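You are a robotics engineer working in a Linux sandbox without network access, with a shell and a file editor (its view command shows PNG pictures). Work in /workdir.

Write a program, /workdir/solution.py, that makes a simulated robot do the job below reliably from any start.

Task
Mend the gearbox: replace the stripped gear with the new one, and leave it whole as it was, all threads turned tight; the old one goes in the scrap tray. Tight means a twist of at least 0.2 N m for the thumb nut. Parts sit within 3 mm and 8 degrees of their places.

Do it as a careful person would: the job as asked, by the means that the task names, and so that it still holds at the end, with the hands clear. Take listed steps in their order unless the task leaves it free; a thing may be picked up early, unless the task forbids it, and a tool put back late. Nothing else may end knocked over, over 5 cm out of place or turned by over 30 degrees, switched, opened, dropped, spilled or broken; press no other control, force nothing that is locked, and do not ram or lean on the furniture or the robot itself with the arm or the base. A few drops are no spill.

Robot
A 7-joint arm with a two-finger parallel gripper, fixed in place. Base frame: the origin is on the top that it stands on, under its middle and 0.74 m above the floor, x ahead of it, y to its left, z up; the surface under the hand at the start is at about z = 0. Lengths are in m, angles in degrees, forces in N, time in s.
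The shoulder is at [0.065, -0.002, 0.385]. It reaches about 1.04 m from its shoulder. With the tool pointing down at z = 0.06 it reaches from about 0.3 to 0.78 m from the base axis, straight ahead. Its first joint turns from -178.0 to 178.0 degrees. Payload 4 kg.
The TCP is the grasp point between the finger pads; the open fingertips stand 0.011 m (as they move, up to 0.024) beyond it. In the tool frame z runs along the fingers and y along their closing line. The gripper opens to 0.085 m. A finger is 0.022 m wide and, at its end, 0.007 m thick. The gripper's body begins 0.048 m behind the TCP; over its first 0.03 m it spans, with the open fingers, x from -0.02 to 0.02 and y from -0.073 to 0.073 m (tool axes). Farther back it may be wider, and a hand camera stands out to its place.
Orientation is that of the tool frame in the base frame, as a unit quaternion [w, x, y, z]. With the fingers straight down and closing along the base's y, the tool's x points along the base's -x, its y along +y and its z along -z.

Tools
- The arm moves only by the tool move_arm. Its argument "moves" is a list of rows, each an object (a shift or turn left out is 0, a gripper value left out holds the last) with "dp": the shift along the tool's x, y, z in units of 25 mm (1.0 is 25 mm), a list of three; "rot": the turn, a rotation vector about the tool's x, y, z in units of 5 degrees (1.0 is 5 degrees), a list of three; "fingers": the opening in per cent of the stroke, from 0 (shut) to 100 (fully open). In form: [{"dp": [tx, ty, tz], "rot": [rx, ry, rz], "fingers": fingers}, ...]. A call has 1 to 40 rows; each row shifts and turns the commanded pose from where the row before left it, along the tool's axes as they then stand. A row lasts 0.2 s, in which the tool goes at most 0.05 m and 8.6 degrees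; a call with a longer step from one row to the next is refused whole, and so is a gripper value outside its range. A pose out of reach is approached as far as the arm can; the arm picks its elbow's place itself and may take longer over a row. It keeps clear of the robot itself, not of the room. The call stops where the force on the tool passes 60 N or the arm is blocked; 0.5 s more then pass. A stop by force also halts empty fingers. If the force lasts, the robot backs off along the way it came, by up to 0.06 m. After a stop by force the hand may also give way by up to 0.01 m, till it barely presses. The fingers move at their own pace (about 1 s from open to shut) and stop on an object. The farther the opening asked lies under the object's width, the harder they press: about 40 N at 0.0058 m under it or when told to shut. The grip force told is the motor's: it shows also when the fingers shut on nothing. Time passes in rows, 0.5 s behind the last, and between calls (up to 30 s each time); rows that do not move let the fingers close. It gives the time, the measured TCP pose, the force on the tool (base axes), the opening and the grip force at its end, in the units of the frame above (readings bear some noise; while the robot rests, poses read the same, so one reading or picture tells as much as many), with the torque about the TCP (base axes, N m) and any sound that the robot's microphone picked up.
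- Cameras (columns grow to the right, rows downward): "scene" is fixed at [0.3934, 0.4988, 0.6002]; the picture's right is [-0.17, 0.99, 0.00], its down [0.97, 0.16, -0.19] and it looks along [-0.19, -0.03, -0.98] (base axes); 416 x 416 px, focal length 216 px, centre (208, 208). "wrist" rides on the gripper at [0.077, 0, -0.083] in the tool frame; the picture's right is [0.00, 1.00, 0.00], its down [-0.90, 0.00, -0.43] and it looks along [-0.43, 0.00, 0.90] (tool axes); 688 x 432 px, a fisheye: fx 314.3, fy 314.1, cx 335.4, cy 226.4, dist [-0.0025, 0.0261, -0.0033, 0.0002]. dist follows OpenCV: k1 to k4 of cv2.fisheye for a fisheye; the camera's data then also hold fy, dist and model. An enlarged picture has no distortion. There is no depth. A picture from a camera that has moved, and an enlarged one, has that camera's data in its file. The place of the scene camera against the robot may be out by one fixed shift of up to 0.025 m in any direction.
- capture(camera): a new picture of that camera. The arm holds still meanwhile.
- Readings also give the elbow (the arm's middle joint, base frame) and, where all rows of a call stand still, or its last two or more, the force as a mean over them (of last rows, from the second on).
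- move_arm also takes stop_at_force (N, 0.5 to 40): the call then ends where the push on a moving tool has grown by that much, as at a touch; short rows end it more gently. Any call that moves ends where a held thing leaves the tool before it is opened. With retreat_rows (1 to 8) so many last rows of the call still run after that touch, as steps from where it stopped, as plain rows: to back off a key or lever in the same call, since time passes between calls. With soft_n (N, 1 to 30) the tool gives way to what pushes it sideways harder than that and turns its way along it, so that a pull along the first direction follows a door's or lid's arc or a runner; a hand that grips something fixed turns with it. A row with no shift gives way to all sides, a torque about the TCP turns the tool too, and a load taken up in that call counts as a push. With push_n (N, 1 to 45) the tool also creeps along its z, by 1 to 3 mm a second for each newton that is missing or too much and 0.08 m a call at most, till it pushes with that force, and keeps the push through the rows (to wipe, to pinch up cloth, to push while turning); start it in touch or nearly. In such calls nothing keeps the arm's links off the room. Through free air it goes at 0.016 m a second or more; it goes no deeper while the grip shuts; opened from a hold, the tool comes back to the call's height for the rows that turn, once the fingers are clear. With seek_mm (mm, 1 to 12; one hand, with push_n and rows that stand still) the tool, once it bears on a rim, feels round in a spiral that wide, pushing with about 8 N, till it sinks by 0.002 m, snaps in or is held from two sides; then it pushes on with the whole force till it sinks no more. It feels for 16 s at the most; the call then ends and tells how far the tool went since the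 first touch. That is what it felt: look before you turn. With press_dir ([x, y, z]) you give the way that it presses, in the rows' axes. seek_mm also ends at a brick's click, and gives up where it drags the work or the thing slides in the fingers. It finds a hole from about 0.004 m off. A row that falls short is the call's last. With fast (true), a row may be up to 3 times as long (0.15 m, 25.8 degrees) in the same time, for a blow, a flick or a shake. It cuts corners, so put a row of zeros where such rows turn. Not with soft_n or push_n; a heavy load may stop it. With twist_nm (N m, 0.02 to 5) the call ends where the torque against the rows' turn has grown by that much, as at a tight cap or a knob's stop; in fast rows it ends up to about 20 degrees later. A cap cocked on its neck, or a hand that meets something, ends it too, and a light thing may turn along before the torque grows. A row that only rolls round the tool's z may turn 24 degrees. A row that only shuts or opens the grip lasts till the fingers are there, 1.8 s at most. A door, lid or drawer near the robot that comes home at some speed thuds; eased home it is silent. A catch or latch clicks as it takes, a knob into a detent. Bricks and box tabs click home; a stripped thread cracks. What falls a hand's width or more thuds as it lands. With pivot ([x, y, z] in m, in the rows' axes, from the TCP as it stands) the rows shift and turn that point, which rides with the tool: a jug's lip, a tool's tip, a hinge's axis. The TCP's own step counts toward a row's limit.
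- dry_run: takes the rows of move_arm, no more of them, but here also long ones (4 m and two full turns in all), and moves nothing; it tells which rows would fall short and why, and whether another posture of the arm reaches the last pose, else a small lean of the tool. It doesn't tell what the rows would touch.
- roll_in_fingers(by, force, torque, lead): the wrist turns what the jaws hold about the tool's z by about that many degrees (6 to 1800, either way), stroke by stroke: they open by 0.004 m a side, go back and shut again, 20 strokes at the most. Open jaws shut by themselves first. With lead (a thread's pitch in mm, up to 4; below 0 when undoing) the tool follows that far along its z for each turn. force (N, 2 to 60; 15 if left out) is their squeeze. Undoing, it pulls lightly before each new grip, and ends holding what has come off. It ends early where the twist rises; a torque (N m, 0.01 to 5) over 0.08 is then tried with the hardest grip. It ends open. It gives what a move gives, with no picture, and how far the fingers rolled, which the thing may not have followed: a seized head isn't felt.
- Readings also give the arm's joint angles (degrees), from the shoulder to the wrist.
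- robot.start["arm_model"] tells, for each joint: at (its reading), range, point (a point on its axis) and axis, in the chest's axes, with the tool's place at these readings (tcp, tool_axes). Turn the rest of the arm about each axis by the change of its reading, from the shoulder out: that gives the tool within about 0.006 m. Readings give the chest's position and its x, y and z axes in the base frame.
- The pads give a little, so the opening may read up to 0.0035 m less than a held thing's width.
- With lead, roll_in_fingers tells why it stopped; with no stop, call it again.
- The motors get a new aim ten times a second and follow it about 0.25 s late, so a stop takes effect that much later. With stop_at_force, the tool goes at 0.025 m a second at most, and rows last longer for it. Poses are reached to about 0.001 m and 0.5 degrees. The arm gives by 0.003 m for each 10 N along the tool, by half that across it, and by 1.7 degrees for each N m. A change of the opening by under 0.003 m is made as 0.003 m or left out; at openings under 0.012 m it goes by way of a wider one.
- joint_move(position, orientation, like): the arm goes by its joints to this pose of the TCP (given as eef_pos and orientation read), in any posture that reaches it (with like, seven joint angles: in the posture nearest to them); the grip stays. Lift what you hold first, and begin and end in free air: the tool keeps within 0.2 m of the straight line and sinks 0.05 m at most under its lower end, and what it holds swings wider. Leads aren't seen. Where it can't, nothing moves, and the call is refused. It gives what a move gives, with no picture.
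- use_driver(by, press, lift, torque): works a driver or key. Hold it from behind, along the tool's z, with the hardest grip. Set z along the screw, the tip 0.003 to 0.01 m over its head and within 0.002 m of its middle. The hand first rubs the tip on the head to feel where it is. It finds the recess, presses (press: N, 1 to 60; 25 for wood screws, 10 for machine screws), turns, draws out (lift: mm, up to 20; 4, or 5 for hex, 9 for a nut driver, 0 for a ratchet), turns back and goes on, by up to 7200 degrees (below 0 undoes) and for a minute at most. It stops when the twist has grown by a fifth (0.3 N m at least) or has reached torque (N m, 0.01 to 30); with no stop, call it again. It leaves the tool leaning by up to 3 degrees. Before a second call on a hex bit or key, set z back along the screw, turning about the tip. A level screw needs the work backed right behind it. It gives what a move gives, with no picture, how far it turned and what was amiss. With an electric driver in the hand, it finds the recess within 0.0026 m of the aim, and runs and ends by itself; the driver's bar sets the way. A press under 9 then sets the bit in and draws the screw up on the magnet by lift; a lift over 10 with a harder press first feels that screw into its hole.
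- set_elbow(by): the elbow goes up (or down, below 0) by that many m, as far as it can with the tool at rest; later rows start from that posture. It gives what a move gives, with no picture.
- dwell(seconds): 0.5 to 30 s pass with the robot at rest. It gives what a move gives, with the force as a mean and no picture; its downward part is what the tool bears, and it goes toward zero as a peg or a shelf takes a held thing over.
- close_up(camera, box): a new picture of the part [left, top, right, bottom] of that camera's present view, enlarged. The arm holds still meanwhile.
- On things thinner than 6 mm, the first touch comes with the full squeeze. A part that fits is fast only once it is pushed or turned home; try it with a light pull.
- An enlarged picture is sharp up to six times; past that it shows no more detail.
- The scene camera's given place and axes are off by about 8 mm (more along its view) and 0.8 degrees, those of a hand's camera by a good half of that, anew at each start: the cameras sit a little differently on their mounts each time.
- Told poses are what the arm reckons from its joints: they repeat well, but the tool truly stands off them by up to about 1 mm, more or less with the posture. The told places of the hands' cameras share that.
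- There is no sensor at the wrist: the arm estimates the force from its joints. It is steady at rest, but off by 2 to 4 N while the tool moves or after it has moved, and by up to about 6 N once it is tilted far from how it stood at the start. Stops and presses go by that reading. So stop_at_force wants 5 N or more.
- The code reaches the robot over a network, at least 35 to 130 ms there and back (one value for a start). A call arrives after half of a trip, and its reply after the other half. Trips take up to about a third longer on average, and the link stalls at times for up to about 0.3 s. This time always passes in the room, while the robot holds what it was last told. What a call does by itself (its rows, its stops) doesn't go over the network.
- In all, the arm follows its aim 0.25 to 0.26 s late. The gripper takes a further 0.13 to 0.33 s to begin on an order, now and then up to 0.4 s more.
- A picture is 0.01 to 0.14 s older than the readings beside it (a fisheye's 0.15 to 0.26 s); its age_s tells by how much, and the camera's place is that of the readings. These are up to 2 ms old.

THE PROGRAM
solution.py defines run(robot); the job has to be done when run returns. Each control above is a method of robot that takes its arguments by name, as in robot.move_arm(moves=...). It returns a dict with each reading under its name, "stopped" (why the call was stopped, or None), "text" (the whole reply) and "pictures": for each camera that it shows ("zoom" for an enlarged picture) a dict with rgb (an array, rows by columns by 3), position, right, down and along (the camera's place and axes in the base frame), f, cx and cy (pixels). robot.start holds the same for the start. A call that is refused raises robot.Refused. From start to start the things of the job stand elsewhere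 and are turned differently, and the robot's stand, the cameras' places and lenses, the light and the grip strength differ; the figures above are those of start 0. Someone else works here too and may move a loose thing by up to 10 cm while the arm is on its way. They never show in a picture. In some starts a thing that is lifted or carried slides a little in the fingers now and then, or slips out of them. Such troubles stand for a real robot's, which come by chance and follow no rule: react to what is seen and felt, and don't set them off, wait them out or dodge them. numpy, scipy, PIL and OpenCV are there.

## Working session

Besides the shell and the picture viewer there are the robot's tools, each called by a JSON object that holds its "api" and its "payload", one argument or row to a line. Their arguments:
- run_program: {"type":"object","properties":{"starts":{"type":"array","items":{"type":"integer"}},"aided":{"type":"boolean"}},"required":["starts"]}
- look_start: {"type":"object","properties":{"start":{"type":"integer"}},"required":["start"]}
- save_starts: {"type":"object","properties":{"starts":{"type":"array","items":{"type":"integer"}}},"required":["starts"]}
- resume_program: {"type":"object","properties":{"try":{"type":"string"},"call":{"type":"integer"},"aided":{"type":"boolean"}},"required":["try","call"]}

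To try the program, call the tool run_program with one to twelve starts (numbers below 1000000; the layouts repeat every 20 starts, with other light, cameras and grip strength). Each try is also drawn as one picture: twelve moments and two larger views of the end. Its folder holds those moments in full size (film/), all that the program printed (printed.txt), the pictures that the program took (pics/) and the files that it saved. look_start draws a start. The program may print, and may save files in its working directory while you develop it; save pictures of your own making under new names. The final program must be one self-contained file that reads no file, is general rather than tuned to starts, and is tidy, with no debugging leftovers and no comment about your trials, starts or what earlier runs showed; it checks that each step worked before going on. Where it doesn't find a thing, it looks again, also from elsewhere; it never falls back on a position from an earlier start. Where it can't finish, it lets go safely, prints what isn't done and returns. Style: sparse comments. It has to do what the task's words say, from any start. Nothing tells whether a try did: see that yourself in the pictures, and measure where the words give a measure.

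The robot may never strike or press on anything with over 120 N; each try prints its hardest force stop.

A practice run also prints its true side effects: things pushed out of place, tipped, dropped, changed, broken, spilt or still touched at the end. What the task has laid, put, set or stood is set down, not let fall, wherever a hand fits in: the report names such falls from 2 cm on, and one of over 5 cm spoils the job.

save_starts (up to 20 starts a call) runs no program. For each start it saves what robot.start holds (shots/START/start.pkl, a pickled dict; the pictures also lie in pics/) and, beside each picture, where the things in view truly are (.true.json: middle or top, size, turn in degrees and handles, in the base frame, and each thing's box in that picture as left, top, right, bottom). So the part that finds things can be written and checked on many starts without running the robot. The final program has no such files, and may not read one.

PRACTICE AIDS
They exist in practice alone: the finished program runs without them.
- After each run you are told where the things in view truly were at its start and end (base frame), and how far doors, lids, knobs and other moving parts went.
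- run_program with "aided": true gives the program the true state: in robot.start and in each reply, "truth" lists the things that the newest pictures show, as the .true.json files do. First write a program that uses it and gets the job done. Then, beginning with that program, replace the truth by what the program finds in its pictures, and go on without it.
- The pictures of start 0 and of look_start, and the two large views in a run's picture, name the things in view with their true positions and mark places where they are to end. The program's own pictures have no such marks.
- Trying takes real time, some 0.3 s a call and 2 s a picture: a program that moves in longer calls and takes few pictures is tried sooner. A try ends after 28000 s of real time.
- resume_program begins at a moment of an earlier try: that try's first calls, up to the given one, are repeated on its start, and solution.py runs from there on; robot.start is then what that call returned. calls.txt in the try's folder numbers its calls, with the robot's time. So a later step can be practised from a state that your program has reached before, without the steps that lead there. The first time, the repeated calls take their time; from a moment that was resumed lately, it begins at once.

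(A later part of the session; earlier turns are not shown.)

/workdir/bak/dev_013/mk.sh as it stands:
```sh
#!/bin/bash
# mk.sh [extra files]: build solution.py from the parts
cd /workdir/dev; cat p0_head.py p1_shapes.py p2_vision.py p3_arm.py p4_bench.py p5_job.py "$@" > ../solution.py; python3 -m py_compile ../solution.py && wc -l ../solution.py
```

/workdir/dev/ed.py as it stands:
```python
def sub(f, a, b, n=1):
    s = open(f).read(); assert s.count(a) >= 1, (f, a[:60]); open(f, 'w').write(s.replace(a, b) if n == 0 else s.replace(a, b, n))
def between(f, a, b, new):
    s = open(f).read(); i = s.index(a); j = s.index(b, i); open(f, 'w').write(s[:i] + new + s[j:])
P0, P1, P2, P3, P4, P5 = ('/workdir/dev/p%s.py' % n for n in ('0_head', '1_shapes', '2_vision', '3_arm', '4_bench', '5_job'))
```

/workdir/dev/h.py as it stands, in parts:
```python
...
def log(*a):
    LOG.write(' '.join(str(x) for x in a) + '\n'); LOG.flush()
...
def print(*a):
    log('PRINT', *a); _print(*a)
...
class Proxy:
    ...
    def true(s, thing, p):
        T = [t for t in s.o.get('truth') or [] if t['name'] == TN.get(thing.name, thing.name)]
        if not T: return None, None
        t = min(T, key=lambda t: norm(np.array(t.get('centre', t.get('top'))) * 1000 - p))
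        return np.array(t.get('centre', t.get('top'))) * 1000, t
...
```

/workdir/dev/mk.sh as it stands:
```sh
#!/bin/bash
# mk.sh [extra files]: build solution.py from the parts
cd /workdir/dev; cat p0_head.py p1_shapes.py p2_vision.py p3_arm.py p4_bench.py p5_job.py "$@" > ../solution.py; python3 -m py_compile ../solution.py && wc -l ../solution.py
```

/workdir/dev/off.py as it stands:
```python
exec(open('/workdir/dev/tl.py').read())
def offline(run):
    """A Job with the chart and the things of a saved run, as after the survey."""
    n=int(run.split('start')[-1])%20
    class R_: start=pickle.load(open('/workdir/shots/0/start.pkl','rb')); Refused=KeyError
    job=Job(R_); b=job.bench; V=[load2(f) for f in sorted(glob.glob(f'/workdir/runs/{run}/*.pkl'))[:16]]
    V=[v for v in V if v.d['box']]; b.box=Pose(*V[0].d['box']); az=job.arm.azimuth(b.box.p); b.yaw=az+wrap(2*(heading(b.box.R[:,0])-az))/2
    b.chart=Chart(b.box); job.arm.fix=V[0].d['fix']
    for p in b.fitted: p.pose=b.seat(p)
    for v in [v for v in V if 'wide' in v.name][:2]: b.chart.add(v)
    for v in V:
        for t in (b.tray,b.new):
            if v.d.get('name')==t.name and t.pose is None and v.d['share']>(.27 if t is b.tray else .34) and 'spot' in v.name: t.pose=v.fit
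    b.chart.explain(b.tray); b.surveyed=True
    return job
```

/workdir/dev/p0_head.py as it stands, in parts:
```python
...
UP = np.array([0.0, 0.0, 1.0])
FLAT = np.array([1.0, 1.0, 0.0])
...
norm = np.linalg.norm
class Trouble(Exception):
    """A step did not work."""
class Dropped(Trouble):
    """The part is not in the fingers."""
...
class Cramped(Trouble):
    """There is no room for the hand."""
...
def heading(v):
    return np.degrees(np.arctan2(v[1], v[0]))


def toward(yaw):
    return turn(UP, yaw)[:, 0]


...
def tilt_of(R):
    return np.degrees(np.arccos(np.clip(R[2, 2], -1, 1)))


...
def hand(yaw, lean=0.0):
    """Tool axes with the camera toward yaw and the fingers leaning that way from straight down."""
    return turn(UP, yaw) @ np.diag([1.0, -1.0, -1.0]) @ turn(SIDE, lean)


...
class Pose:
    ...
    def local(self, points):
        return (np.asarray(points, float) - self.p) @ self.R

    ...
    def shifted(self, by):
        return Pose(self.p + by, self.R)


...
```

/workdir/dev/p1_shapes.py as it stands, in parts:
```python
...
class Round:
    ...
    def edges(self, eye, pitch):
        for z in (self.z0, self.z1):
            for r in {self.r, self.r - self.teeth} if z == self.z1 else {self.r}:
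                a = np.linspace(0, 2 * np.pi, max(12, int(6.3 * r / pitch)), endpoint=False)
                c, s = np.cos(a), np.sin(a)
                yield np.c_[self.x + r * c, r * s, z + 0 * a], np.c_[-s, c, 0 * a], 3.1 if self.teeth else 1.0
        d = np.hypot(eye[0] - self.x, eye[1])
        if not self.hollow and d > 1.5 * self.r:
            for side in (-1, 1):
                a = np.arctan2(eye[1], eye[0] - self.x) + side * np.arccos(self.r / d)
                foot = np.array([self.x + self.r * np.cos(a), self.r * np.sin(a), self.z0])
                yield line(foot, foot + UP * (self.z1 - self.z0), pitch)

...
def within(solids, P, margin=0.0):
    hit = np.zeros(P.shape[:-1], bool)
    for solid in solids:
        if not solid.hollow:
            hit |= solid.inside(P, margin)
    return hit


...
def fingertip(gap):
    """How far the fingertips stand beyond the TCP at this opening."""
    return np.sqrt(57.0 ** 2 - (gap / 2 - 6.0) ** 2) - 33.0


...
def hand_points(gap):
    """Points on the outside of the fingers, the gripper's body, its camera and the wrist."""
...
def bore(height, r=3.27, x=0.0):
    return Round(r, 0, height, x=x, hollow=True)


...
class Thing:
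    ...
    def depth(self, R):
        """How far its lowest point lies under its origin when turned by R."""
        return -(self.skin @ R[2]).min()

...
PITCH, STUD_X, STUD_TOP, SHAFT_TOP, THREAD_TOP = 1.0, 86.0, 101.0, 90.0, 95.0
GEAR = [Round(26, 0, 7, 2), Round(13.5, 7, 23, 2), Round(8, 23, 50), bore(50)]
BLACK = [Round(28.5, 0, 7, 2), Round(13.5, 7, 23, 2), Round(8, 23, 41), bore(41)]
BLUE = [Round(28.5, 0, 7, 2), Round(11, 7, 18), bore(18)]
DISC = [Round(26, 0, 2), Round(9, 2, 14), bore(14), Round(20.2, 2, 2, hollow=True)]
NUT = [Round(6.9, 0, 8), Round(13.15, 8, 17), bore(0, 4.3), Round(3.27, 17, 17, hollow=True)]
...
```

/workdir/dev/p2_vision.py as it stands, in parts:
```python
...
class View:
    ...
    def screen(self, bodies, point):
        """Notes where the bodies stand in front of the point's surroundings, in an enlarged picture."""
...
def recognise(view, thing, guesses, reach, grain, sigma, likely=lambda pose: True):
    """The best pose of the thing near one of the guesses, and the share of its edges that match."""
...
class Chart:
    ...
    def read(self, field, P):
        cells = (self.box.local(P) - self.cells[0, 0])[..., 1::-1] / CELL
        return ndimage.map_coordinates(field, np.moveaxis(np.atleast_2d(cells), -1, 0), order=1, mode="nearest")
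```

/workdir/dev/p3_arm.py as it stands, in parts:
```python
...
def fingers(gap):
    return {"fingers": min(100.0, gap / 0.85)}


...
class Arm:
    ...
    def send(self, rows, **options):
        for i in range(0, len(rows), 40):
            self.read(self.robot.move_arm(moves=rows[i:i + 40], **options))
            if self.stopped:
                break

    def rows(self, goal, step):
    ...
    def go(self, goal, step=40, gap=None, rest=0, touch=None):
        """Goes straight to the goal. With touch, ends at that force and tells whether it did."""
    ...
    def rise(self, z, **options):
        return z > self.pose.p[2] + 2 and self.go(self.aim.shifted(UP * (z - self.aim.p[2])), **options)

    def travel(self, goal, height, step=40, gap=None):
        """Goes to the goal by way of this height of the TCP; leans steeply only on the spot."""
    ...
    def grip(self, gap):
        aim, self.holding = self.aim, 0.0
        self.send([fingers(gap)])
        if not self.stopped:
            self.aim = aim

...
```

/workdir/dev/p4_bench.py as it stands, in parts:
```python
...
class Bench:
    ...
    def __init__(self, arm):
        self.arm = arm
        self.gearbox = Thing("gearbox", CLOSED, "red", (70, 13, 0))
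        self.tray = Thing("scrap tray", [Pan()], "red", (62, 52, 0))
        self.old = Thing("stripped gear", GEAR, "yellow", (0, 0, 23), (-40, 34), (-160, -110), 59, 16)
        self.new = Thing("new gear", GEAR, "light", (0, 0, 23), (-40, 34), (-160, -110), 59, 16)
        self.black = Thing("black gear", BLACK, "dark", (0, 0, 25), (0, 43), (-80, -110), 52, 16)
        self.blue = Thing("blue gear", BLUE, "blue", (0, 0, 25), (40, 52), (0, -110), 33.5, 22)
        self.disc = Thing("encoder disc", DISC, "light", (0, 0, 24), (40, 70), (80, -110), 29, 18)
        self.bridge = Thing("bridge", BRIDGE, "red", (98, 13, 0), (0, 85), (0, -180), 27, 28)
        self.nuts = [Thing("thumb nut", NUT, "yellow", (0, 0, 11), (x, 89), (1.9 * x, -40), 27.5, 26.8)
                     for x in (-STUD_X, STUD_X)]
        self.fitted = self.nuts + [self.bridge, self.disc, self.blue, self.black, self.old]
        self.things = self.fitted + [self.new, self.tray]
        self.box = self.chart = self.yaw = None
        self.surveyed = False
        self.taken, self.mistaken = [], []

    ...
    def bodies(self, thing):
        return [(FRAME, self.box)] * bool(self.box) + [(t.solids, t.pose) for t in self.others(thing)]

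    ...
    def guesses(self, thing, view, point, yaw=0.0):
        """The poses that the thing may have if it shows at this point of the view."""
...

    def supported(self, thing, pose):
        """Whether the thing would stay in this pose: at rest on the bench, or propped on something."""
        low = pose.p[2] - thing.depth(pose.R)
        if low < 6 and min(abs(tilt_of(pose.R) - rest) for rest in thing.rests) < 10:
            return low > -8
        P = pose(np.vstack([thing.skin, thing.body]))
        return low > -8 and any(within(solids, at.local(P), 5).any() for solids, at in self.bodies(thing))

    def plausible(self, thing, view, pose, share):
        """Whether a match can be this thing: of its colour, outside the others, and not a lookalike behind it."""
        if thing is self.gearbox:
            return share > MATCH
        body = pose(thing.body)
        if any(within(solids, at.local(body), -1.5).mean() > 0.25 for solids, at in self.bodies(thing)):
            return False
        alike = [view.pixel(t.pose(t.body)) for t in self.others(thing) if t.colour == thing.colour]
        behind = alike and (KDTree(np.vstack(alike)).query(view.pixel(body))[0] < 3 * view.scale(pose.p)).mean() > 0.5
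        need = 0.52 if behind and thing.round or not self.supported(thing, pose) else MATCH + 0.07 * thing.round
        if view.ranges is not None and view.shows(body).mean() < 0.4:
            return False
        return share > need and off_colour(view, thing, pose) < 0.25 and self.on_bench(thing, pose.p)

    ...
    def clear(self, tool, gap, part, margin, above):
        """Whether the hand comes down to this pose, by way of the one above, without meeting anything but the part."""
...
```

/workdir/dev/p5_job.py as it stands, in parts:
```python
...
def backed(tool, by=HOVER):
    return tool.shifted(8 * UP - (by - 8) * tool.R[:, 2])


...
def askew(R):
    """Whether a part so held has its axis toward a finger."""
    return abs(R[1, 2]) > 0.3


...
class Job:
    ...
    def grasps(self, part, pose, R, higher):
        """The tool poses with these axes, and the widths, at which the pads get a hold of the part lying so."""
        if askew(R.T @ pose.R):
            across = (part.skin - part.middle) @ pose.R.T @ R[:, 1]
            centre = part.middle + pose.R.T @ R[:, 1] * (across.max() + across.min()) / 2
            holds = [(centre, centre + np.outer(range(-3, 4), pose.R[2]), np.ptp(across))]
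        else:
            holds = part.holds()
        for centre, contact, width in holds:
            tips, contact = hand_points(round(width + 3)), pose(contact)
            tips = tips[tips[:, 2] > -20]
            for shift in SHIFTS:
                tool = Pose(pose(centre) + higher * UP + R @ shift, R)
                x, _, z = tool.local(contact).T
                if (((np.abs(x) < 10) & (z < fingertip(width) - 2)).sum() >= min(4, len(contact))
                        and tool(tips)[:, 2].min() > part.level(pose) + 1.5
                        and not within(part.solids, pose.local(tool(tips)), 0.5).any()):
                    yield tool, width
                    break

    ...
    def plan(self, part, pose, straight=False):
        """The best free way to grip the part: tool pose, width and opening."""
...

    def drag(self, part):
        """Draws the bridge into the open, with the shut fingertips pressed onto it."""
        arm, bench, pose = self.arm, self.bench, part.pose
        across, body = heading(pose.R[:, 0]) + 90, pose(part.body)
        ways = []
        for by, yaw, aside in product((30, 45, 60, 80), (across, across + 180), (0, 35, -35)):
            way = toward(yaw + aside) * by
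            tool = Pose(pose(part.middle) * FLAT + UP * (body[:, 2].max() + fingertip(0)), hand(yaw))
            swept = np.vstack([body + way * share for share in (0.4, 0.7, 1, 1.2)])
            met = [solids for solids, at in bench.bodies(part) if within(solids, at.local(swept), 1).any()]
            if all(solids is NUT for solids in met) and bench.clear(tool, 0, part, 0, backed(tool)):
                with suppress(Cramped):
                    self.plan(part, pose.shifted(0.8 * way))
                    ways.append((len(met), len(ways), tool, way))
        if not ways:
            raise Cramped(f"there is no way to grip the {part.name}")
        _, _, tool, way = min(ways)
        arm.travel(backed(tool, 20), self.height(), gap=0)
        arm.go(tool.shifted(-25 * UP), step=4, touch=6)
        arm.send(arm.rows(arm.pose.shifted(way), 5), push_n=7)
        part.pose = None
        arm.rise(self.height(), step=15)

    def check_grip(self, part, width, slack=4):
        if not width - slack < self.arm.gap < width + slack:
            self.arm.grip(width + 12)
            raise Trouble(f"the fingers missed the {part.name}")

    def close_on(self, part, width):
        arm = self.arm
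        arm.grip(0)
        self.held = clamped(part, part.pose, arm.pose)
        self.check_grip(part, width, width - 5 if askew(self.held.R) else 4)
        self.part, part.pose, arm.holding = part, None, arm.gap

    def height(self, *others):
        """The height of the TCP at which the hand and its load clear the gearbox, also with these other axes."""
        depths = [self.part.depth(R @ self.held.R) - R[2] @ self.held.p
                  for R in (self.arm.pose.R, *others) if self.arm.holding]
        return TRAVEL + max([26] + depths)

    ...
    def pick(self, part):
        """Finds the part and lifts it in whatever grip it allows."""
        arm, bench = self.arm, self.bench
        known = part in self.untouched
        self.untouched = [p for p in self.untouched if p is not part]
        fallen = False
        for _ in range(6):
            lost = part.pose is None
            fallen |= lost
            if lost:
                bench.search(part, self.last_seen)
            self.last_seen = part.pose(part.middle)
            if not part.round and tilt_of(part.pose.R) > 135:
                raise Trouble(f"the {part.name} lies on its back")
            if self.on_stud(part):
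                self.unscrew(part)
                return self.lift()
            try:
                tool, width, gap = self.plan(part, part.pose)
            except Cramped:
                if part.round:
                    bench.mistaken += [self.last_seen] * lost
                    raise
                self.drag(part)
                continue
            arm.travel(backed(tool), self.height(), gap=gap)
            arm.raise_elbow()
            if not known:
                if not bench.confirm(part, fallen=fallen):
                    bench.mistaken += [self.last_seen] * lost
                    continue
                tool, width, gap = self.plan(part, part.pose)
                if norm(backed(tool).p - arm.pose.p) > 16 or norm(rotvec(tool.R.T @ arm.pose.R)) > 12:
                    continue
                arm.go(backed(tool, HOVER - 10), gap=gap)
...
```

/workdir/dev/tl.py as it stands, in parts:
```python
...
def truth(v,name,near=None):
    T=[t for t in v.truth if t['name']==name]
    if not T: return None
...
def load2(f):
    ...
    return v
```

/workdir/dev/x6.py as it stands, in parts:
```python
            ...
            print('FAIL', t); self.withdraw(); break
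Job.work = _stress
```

View /workdir/v/m.png

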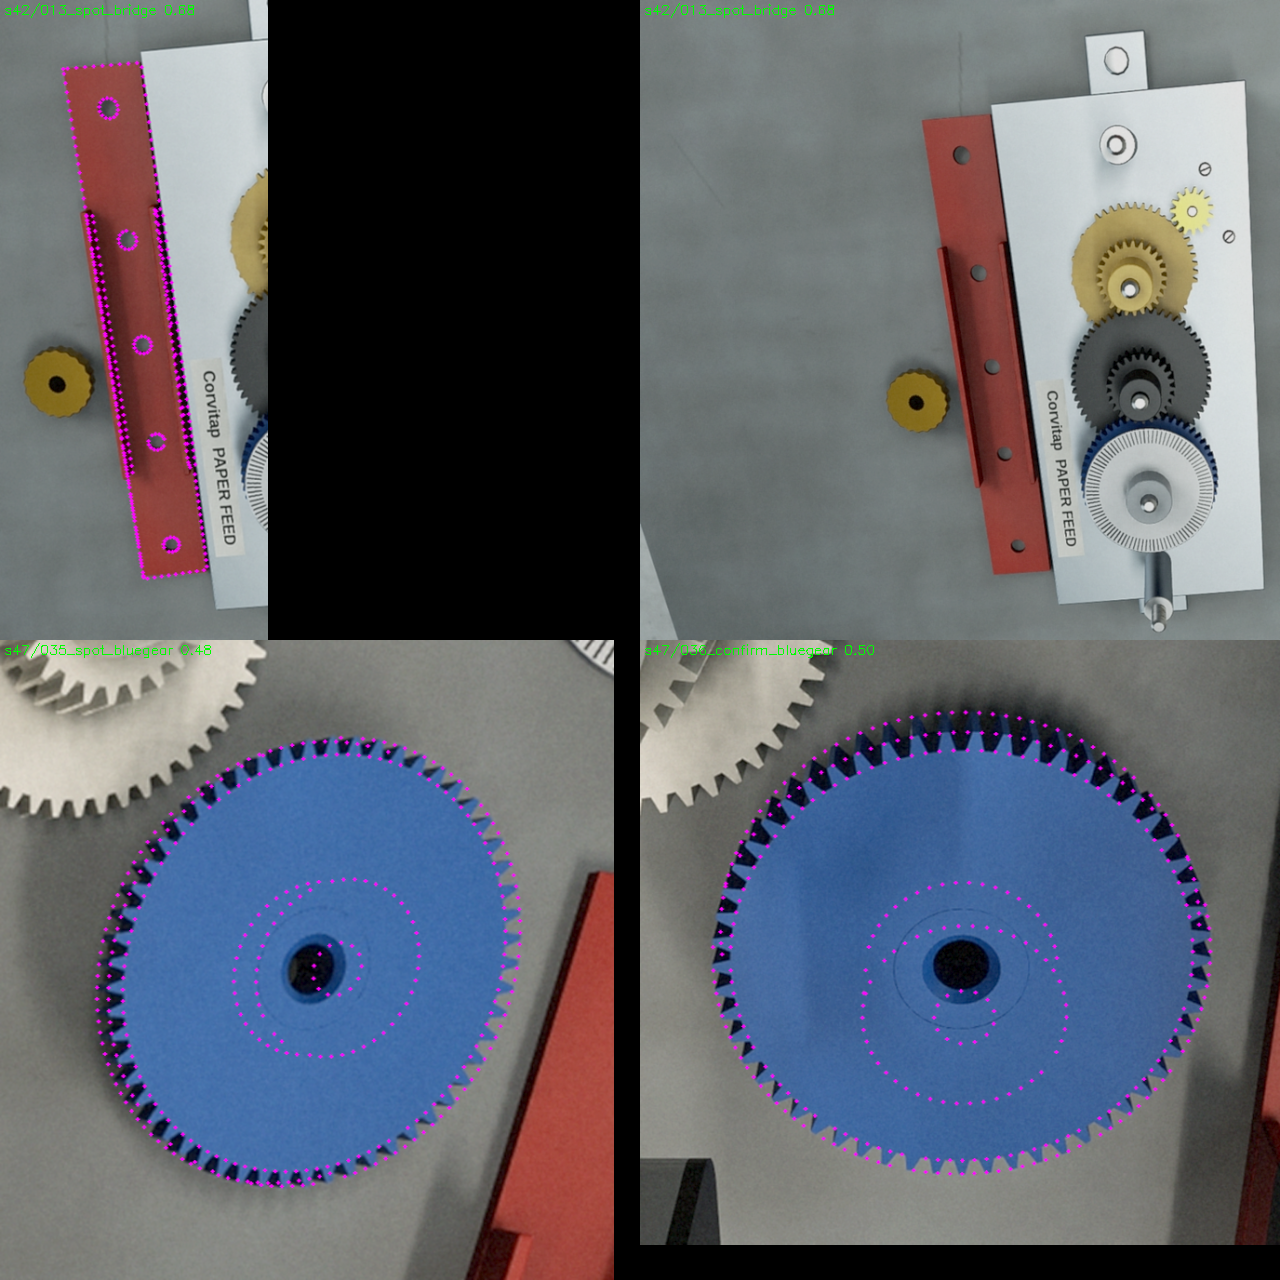

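```bash
cd /workdir && cat > /tmp/e.py <<'E'
exec(open('/workdir/dev/ed.py').read())
sub(P1,'''        for z in (self.z0, self.z1):
            for r in {self.r, self.r - self.teeth} if z == self.z1 else {self.r}:
''','''        face = self.z1 if eye[2] > self.z0 else self.z0
        for z in (self.z0, self.z1):
            for r in {self.r, self.r - self.teeth} if z == face else {self.r}:
''')
sub(P1,'Round(8, 23, 50), bore(50)]','Round(8, 23, 50), bore(50), CHAMFER]')
sub(P1,'Round(8, 23, 41), bore(41)]','Round(8, 23, 41), bore(41), CHAMFER]')
sub(P1,'Round(11, 7, 18), bore(18)]','Round(11, 7, 18), bore(18), CHAMFER]')
sub(P1,'bore(14), Round(20.2','bore(14), CHAMFER, Round(20.2')
sub(P1,'GEAR = [','CHAMFER = bore(0, 4.6)\nGEAR = [')
between(P4,'    def supported(','    def plausible(','''    def likely(self, thing, pose):
        """Whether the thing would stay in this pose: at rest on the bench, propped on something or lying on it."""
        low = pose.p[2] - thing.depth(pose.R)
        if low < -8 or any(norm(pose.p - at.p) < 7 and pose.R[:, 2] @ at.R[:, 2] > 0.95 for at in self.missed):
            return False
        if low < 6 and min(abs(tilt_of(pose.R) - rest) for rest in thing.rests) < 10:
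            return True
        P = pose(np.vstack([thing.skin, thing.body]))
        P = P[np.any([within(solids, at.local(P), 5) for solids, at in self.bodies(thing)] + [P[:, 2] < -8], 0)]
        return len(P) > 0 and (low < 6 or norm((P.mean(0) - pose(thing.middle)) * FLAT) < 0.6 * thing.radius)

''')
sub(P4,'self.supported','self.likely',0)
sub(P4,'self.taken, self.mistaken = [], []','self.taken, self.mistaken, self.missed = [], [], []')
E
python3 /tmp/e.py; grep -n "supported" dev/*.py | head; cat dev/t24.py; cat > dev/t29.py <<'E'
exec(open('/workdir/dev/off.py').read())
job=offline('022_start42'); b=job.bench
v=load2('runs/022_start42/013_spot_bridge.pkl')
for t,p in zip(b.things,v.d['poses']): t.pose=p and Pose(*p)
part=b.bridge; pose=part.pose=v.fit; print(b.box.local(pose.p),[b.box.local(n.pose.p) for n in b.nuts])
across, body = heading(pose.R[:, 0]) + 90, pose(part.body)
for by, yaw, aside in product((30, 45, 60, 80), (across, across + 180), (0, 35, -35)):
    way = toward(yaw + aside) * by
    tool = Pose(pose(part.middle) * FLAT + UP * (body[:, 2].max() + fingertip(0)), hand(yaw))
    swept = np.vstack([body + way * share for share in (0.4, 0.7, 1, 1.2)])
    met = [len(solids) for solids, at in b.bodies(part) if within(solids, at.local(swept), 1).any()]
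    try: job.plan(part,pose.shifted(.8*way)); ok=True
    except Cramped: ok=False
    print(by,round(yaw),aside,met,b.clear(tool,0,part,0,backed(tool)),ok)
E
python3 dev/t29.py
```

```text
# share and colour of saved fits by the present measures: t24.py run...
exec(open('/workdir/dev/tl.py').read())
import multiprocessing as mp
def one(f):
    d=pickle.load(open(f,'rb'))
    if d['share']<.27 or not d['truth']: return
    v=load2(f); th=v.thing; m=v.fit(th.middle); T=truth(v,{'bridge':'bearing bridge','gearbox':'bearing bridge'}.get(th.name,th.name),m) if th.name!='scrap tray' else None
    err=norm(m-1000*np.array(T['centre'])) if T else 999; dt=abs(tilt_of(v.fit.R)-(T.get('tilt') or 0)) if T else 0
    kind='ok' if err<7 and dt<12 or th.name in('gearbox','scrap tray') else 'pose' if err<30 else 'false'
    sh=refine([v],th.solids,lambda x:swung(th,v.fit,x[3:],x[:3]),[1,1,1,1,1,1],[.4])[1]
    return th.name,kind,sh,f,off_colour(v,th,v.fit),0,v.fit.p[2]-th.depth(v.fit.R),d['share']
F=[f for a in sys.argv[1:] for k in('spot','confirm','inspect') for f in sorted(glob.glob(f'runs/{a}_start*/*_{k}_*pkl'))]
with mp.Pool(2) as P: rows=[r for r in P.map(one,F,20) if r]
pickle.dump(rows,open('/tmp/rows.pkl','wb'))
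for name in sorted({r[0] for r in rows}):
  for kind in ('ok','false'):
    R=[r for r in rows if r[:2]==(name,kind)]; G=[r for r in R if r[4]<.25]
    if G: print(name[:8],kind,len(R),'colour ok',len(G),'share',np.percentile([r[2] for r in G],[0,2,10,50,90,98,100]),'ratio',np.percentile([r[2]/r[7] for r in G],[0,5,50]),'off',np.percentile([r[4] for r in R],[50,95,100]))
[ -2.46 -67.14   1.15] [array([-160.19,  -40.23,    0.  ]), array([ 10.58, -99.53,   0.  ])]
30 135 0 [4] True False
30 135 35 [4] True False
30 135 -35 [4] True False
30 315 0 [7] True False
30 315 35 [7] True False
30 315 -35 [7] True False
45 135 0 [4] True False
45 135 35 [4] True False
45 135 -35 [4] True False
45 315 0 [7] True False
45 315 35 [7] True False
45 315 -35 [7] True False
60 135 0 [4] True False
60 135 35 [4] True False
60 135 -35 [4] True False
60 315 0 [7] True False
60 315 35 [7] True False
60 315 -35 [7] True False
80 135 0 [4] True False
80 135 35 [4] True False
80 135 -35 [4] True False
80 315 0 [7] True False
80 315 35 [7] True False
80 315 -35 [7] True False
```

```bash
cd /workdir && cat > /tmp/e.py <<'E'
exec(open('/workdir/dev/ed.py').read())
sub(P5,'tips, contact = hand_points(round(width + 3)), pose(contact)','tips, contact = hand_points(round(width + 3 + 20 * slant)), pose(contact)')
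sub(P5,'''        if askew(R.T @ pose.R):
            across''','''        slant = 0 if askew(R.T @ pose.R) else abs(R[:, 1] @ pose.R[:, 2])
        if askew(R.T @ pose.R):
            across''')
between(P5,'    def drag(','    def check_grip(','''    def drag(self, part):
        """Draws the bridge into the open, with the shut fingertips hooked between its ribs."""
        arm, bench, pose = self.arm, self.bench, part.pose
        across, body = heading(pose.R[:, 0]) + 90, pose(part.body)
        ways = []
        for by, yaw, aside in product((40, 55, 70, 90), (across, across + 180), (0, 35, -35)):
            way = toward(yaw + aside) * by
            rib = pose(part.middle) * FLAT - 3 * toward(yaw) + UP * body[:, 2].max()
            tool = Pose(rib + UP * fingertip(0), hand(yaw))
            swept = np.vstack([body + way * share for share in (0.4, 0.7, 1, 1.2)])
            met = [solids for solids, at in bench.bodies(part) if within(solids, at.local(swept), 1).any()]
            if all(solids is NUT for solids in met) and bench.clear(tool, 0, part, 0, backed(tool)):
                with suppress(Cramped):
                    self.plan(part, pose.shifted(0.75 * way))
                    ways.append((len(met), len(ways), tool, way))
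        if not ways:
            raise Cramped(f"there is no way to grip the {part.name}")
        _, _, tool, way = min(ways)
        arm.travel(backed(tool, 20), self.height(), gap=0)
        arm.go(tool.shifted(-25 * UP), step=4, touch=6)
        arm.send([{}] * 5 + arm.rows(arm.pose.shifted(way), max(norm(way) / 34, 1.2)), push_n=8)
        part.pose = None
        arm.rise(self.height(), step=15)

''')
sub(P5,'''            self.arm.grip(width + 12)
            raise Trouble(f"the fingers missed''','''            self.arm.grip(width + 12)
            self.bench.missed = [part.pose] + self.bench.missed[:1]
            raise Trouble(f"the fingers missed''')
sub(P5,'''> 12:
                    continue
''','''> 12:
                    known = norm(part.pose(part.middle) - self.last_seen) < 5
                    continue
''')
sub(P5,'''            if lost:
                bench.search''','''            if lost:
                known = False
                bench.search''')
E
python3 /tmp/e.py; python3 dev/t29.py | tr '\n' ';'; cat > dev/t30.py <<'E'
# redo saved spot/confirm fits of a run with the present code and the saved state: t30.py run/prefix...
exec(open('/workdir/dev/off.py').read())
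jobs={}
for g in sys.argv[1:]:
  run=g.split('/')[0]; job=jobs.setdefault(run,None) or offline(run); jobs[run]=job; b=job.bench
  for f in sorted(glob.glob('runs/'+g+'*pkl')):
    v=load2(f)
    for t,p in zip(b.things,v.d['poses']): t.pose=p and Pose(*p)
    th=[t for t in b.things if t.name==v.d['name'] and (t.pose is None or norm(t.pose.p-v.fit.p)<40)][0]
    if 'inspect' not in f: v.screen(b.bodies(th),v.guesses[0](th.middle))
    pose,share=recognise(v,th,v.guesses,*v.d['args'],partial(b.likely,th))
    T=truth(v,{'bridge':'bearing bridge'}.get(th.name,th.name),pose(th.middle))
    print(v.name,'%.2f was %.2f'%(share,v.d['share']),'tilt %.0f was %.0f'%(tilt_of(pose.R),tilt_of(v.fit.R)),T and (T.get('tilt'),pose(th.middle)-1000*np.array(T['centre'])),b.likely(th,pose))
E
python3 dev/t30.py 022_start47/035 022_start47/036 022_start45/*spot_blue 022_start53/*spot_blue 022_start41/*spot_blue 022_start45/*_encoder
```

```text
[ -2.46 -67.14   1.15] [array([-160.19,  -40.23,    0.  ]), array([ 10.58, -99.53,   0.  ])];30 135 0 [4] True True;30 135 35 [4] True True;30 135 -35 [4] True True;30 315 0 [7] True False;30 315 35 [7] True False;30 315 -35 [7] True False;45 135 0 [4] True True;45 135 35 [4] True True;45 135 -35 [4] True True;45 315 0 [7] True False;45 315 35 [7] True False;45 315 -35 [7] True False;60 135 0 [4] True True;60 135 35 [4] True True;60 135 -35 [4] True True;60 315 0 [7] True False;60 315 35 [7] True False;60 315 -35 [7] True False;80 135 0 [4] True True;80 135 35 [4] True True;80 135 -35 [4] True True;80 315 0 [7] True False;80 315 35 [7] True False;80 315 -35 [7] True False;s47/035_spot_bluegear 0.61 was 0.48 tilt 180 was 1 (180, array([-1.05,  0.42, -1.7 ])) True
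s47/036_confirm_bluegear 0.64 was 0.50 tilt 180 was 0 (180, array([-0.49,  0.88,  0.27])) True
s45/026_spot_bluegear 0.62 was 0.51 tilt 180 was 171 (180, array([-1.02, -0.58, -1.77])) True
s45/031_spot_bluegear 0.63 was 0.63 tilt 0 was 0 (0, array([-0.54,  0.08, -0.95])) True
s45/035_spot_bluegear 0.65 was 0.65 tilt 0 was 0 (0, array([-0.58, -0.43, -1.13])) True
s53/025_spot_bluegear 0.49 was 0.48 tilt 180 was 177 (180, array([ 0.17,  0.16, -1.13])) True
s53/029_spot_bluegear 0.48 was 0.48 tilt 0 was 0 (0, array([ 0.3 , -0.98, -0.56])) True
s53/033_spot_bluegear 0.42 was 0.42 tilt 8 was 8 (8, array([ 0.36, -1.13, -0.69])) True
s41/036_spot_bluegear 0.68 was 0.49 tilt 170 was 162 (170, array([-1.92,  0.16, -1.48])) True
s41/041_spot_bluegear 0.63 was 0.63 tilt 0 was 0 (0, array([-0.51,  0.21, -1.08])) True
s41/045_spot_bluegear 0.67 was 0.67 tilt 0 was 0 (0, array([-1.28, -0.78, -2.8 ])) True
s45/014_spot_encoderd 0.84 was 0.85 tilt 179 was 179 (180, array([-1.13, -0.59, -4.27])) True
s45/015_confirm_encoderd 0.55 was 0.53 tilt 180 was 180 (180, array([ 0.8 ,  0.27, -0.38])) True
s45/017_spot_encoderd 0.73 was 0.73 tilt 1 was 1 (0, array([-0.19, -0.73, -1.24])) True
s45/018_confirm_encoderd 0.67 was 0.67 tilt 0 was 0 (0, array([ 0.49, -0.03, -0.97])) True
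s45/021_spot_encoderd 0.68 was 0.68 tilt 1 was 1 (0, array([ 0.15, -0.42,  1.68])) True
s45/022_confirm_encoderd 0.67 was 0.67 tilt 1 was 1 (0, array([-0.14,  1.4 , -1.04])) True
s45/023_inspect_encoderd 0.56 was 0.56 tilt 2 was 2 (0, array([0.15, 0.52, 0.43])) False
```

```bash
cd /workdir && cat > /tmp/e.py <<'E'
exec(open('/workdir/dev/ed.py').read())
sub(P5,'max(norm(way) / 34, 1.2)), push_n=8)','1.5), push_n=8)')
sub(P5,'- 3 * toward(yaw) +','- 3.5 * toward(yaw) +')
sub(P5,'''        self.part, part.pose, arm.holding = part, None, arm.gap
''','''        self.part, part.pose, arm.holding = part, None, arm.gap
        self.bench.missed.clear()
''')
sub(P5,'''        if askew(R.T @ pose.R):
            across = (part.skin - part.middle) @ pose.R.T @ R[:, 1]
            centre = part.middle + pose.R.T @ R[:, 1] * (across.max() + across.min()) / 2
            holds = [(centre, centre + np.outer(range(-3, 4), pose.R[2]), np.ptp(across))]
        else:
            holds = part.holds()
''','''        holds, play = part.holds(), 3 + 20 * abs(R[:, 1] @ pose.R[:, 2])
        if askew(R.T @ pose.R):
            across = (part.skin - part.middle) @ pose.R.T @ R[:, 1]
            centre = part.middle + pose.R.T @ R[:, 1] * (across.max() + across.min()) / 2
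            holds, play = [(centre, centre + np.outer(range(-3, 4), pose.R[2]), np.ptp(across))], 3
''')
sub(P5,'''        slant = 0 if askew(R.T @ pose.R) else abs(R[:, 1] @ pose.R[:, 2])
''','')
sub(P5,'round(width + 3 + 20 * slant)','round(width + play)')
E
python3 /tmp/e.py; python3 dev/t29.py | head -3; cat dev/x4.py; cat dev/t26.py | head -30
```

```text
[ -2.46 -67.14   1.15] [array([-160.19,  -40.23,    0.  ]), array([ 10.58, -99.53,   0.  ])]
30 135 0 [4] True True
30 135 35 [4] True True


# test fixture: lets parts fall on the way (even starts) or lays them badly (odd starts)
import os
START = int(os.getcwd().split('start')[-1]); RNG = np.random.default_rng(START); DONE = set()
_hover = Job.hover
def _h(self, goal, clearance):
    arm, part = self.arm, self.part
    who = sys._getframe(1).f_code.co_name; key = (id(part), who)
    first = key not in DONE and sys._getframe(2).f_code.co_name == 'persist'; DONE.add(key)
    if first and START % 2 == 0 and RNG.random() < (0.45 if part.name != 'thumb nut' else 0.0 if who == 'park' else 0.3):
        tool = goal @ self.held.inverse(); s = RNG.uniform(0.05, 1)
        mid = Pose(arm.pose.p + s * (tool.p - arm.pose.p) * FLAT, arm.pose.R @ turn([RNG.uniform(-6, 6), RNG.uniform(-6, 6), 0]))
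        rows = arm.rows(mid, 25) + [{}]; rows[max(0, len(rows) - 4)] = dict(rows[max(0, len(rows) - 4)], **fingers(arm.gap + 8))
        arm.holding = 0.0; arm.send(rows); log('INJECT drop', part.name, who, 'local', self.bench.box.local(arm.pose.p))
        raise Dropped('test drop')
    if first and START % 2 == 1 and who == 'park' and part.round and part.name != 'thumb nut' and RNG.random() < 0.9:
        lean0 = 0 if part.middle[2] > 15 else -38
        if lean0:
            self.park(part); az = arm.azimuth(part.pose.p)
            for yaw in about(az, range(0, 135, 15)):
                tool, width = self.grasp(part, part.pose, yaw, lean0)
                if arm.at_ease(tool) and self.bench.clear(tool, width + 24, part, 5, backed(tool)): break
            arm.travel(tool.shifted(UP * 45), 150, gap=width + 24); arm.go(tool, step=8); self.close_on(part, width); self.lift()
        spots = self.bench.places(part, self.bench.box([RNG.uniform(-150, 150), -150, 0]))
        for spot in spots[::3]:
            for yaw in self.bench.yaws(120):
                tool = Pose(spot + UP * 48, hand(yaw, 74))
                if arm.at_ease(tool) and self.bench.clear(tool, 50, part, 8, backed(tool)):
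                    arm.travel(tool, 175); arm.grip(arm.gap + 25); arm.rise(120); log('INJECT lay', part.name, 'local', self.bench.box.local(arm.pose.p))
                    raise Dropped('test lay')
    return _hover(self, goal, clearance)
Job.hover = _h
# kinematic rehearsal of righting: t26.py
exec(open('/workdir/dev/off.py').read())
import multiprocessing as mp
from collections import Counter
def case(a):
    run,k,seed=a; rng=np.random.default_rng(seed); job=offline(run); b=job.bench; t0=time.time()
    part=(b.fitted+[b.new])[k]
    for p in b.fitted[:k]: p.pose=None
    part.pose=None
    for p in b.fitted[:min(k,6)]: p.pose=p.resting(b.places(p)[0],turn(UP,b.yaw))
    for _ in range(200):
        tilt=rng.choice(part.rests[1:]); pose=part.resting(b.box([rng.uniform(-200,200),rng.uniform(-220,-50),0]),turn(UP,rng.uniform(0,360))@turn(SIDE,tilt))
        if job.arm.distance(pose.p)>240 and not any(within(s,at.local(pose(part.skin)),1).any() for s,at in b.bodies(part)): break
    tr=f'{run[4:]} {part.name[:6]} {b.box.local(pose.p)[:2].round()} r{job.arm.distance(pose.p):.0f} t{tilt}'
    try:
        for n in range(7):
            tool,width,gap=job.plan(part,pose); job.held=clamped(part,pose,tool); job.arm.gap=width
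            tr+=f' [{"A" if askew(job.held.R) else ""}L{tilt_of(-tool.R):.0f} w{width:.0f}'
            if askew(job.held.R):
                R=hand(b.yaw)@job.held.R; pose=part.resting(b.places(part)[0],turn(UP,heading(R[:,2]))@turn(SIDE,part.settle(tilt_of(R)-20))); tr+=']'; continue
            goal,rest=job.resting_place(part); tr+=f'>{tilt_of(goal.R):.0f}/{rest}]'
            if not rest: return n+1,tr,time.time()-t0
            pose=part.resting(goal(part.middle)*FLAT,turn(UP,heading(goal.R[:,2]))@turn(SIDE,rest))
        return 9,tr+' LOOP',time.time()-t0
    except Trouble as t: return 9,tr+' '+str(t)[9:22],time.time()-t0
A=[(f'020_start{s}',k,s*100+k*10+j) for s in (40,41,42,43,52) for k in (1,3,4,5,6) for j in range(int(sys.argv[1]))]
with mp.Pool(2) as P: res=P.map(case,A,1)
print(Counter(r[0] for r in res),'time',np.percentile([r[2] for r in res],[50,90,100]))
for r in res:
    if r[0]>3 or r[2]>20: print(r[1],'%.0fs'%r[2])
```

```bash
cd /workdir && cat > dev/x7.py <<'E'


# fixture: the whole job, with parts let go at random moments of their carries
import os
START = int(os.getcwd().split('start')[-1]); RNG = np.random.default_rng(START)
_send = Arm.send
def _s(self, rows, **options):
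    job = PX.job; names = [f.name for f in traceback.extract_stack()]
    if (self.holding and len(rows) > 2 and 'withdraw' not in names and ('lift' in names or 'travel' in names)
            and job.part.round and RNG.random() < 0.1):
        k = RNG.integers(0, len(rows) - 1); rows = [dict(r) for r in rows[:k + 3]]; rows[k].update(fingers(self.gap + 8))
        part = job.part; self.holding = 0.0; _send(self, rows, **options)
        PX.dwell(seconds=1); PX.capture(camera='wrist'); c, t = PX.true(part, self.pose.p)
        log('INJECT', part.name, [n for n in ('lift', 'park', 'mount', 'scrap') if n in names], job.bench.box.local(self.pose.p).round(), '->',
            *(('unseen',) if c is None else (job.bench.box.local(c).round(), 'tilt', t.get('tilt'))))
        raise Dropped('test drop')
    return _send(self, rows, **options)
if START >= 100: Arm.send = _s
E
python3 - <<'E'
s=open('/workdir/dev/x6.py').read()
s=s.replace("Job.work = _stress","if START < 100: Job.work = _stress")
open('/workdir/dev/x6.py','w').write(s)
E
dev/mk.sh h.py x6.py x7.py
```

```text
1603 ../solution.py
```

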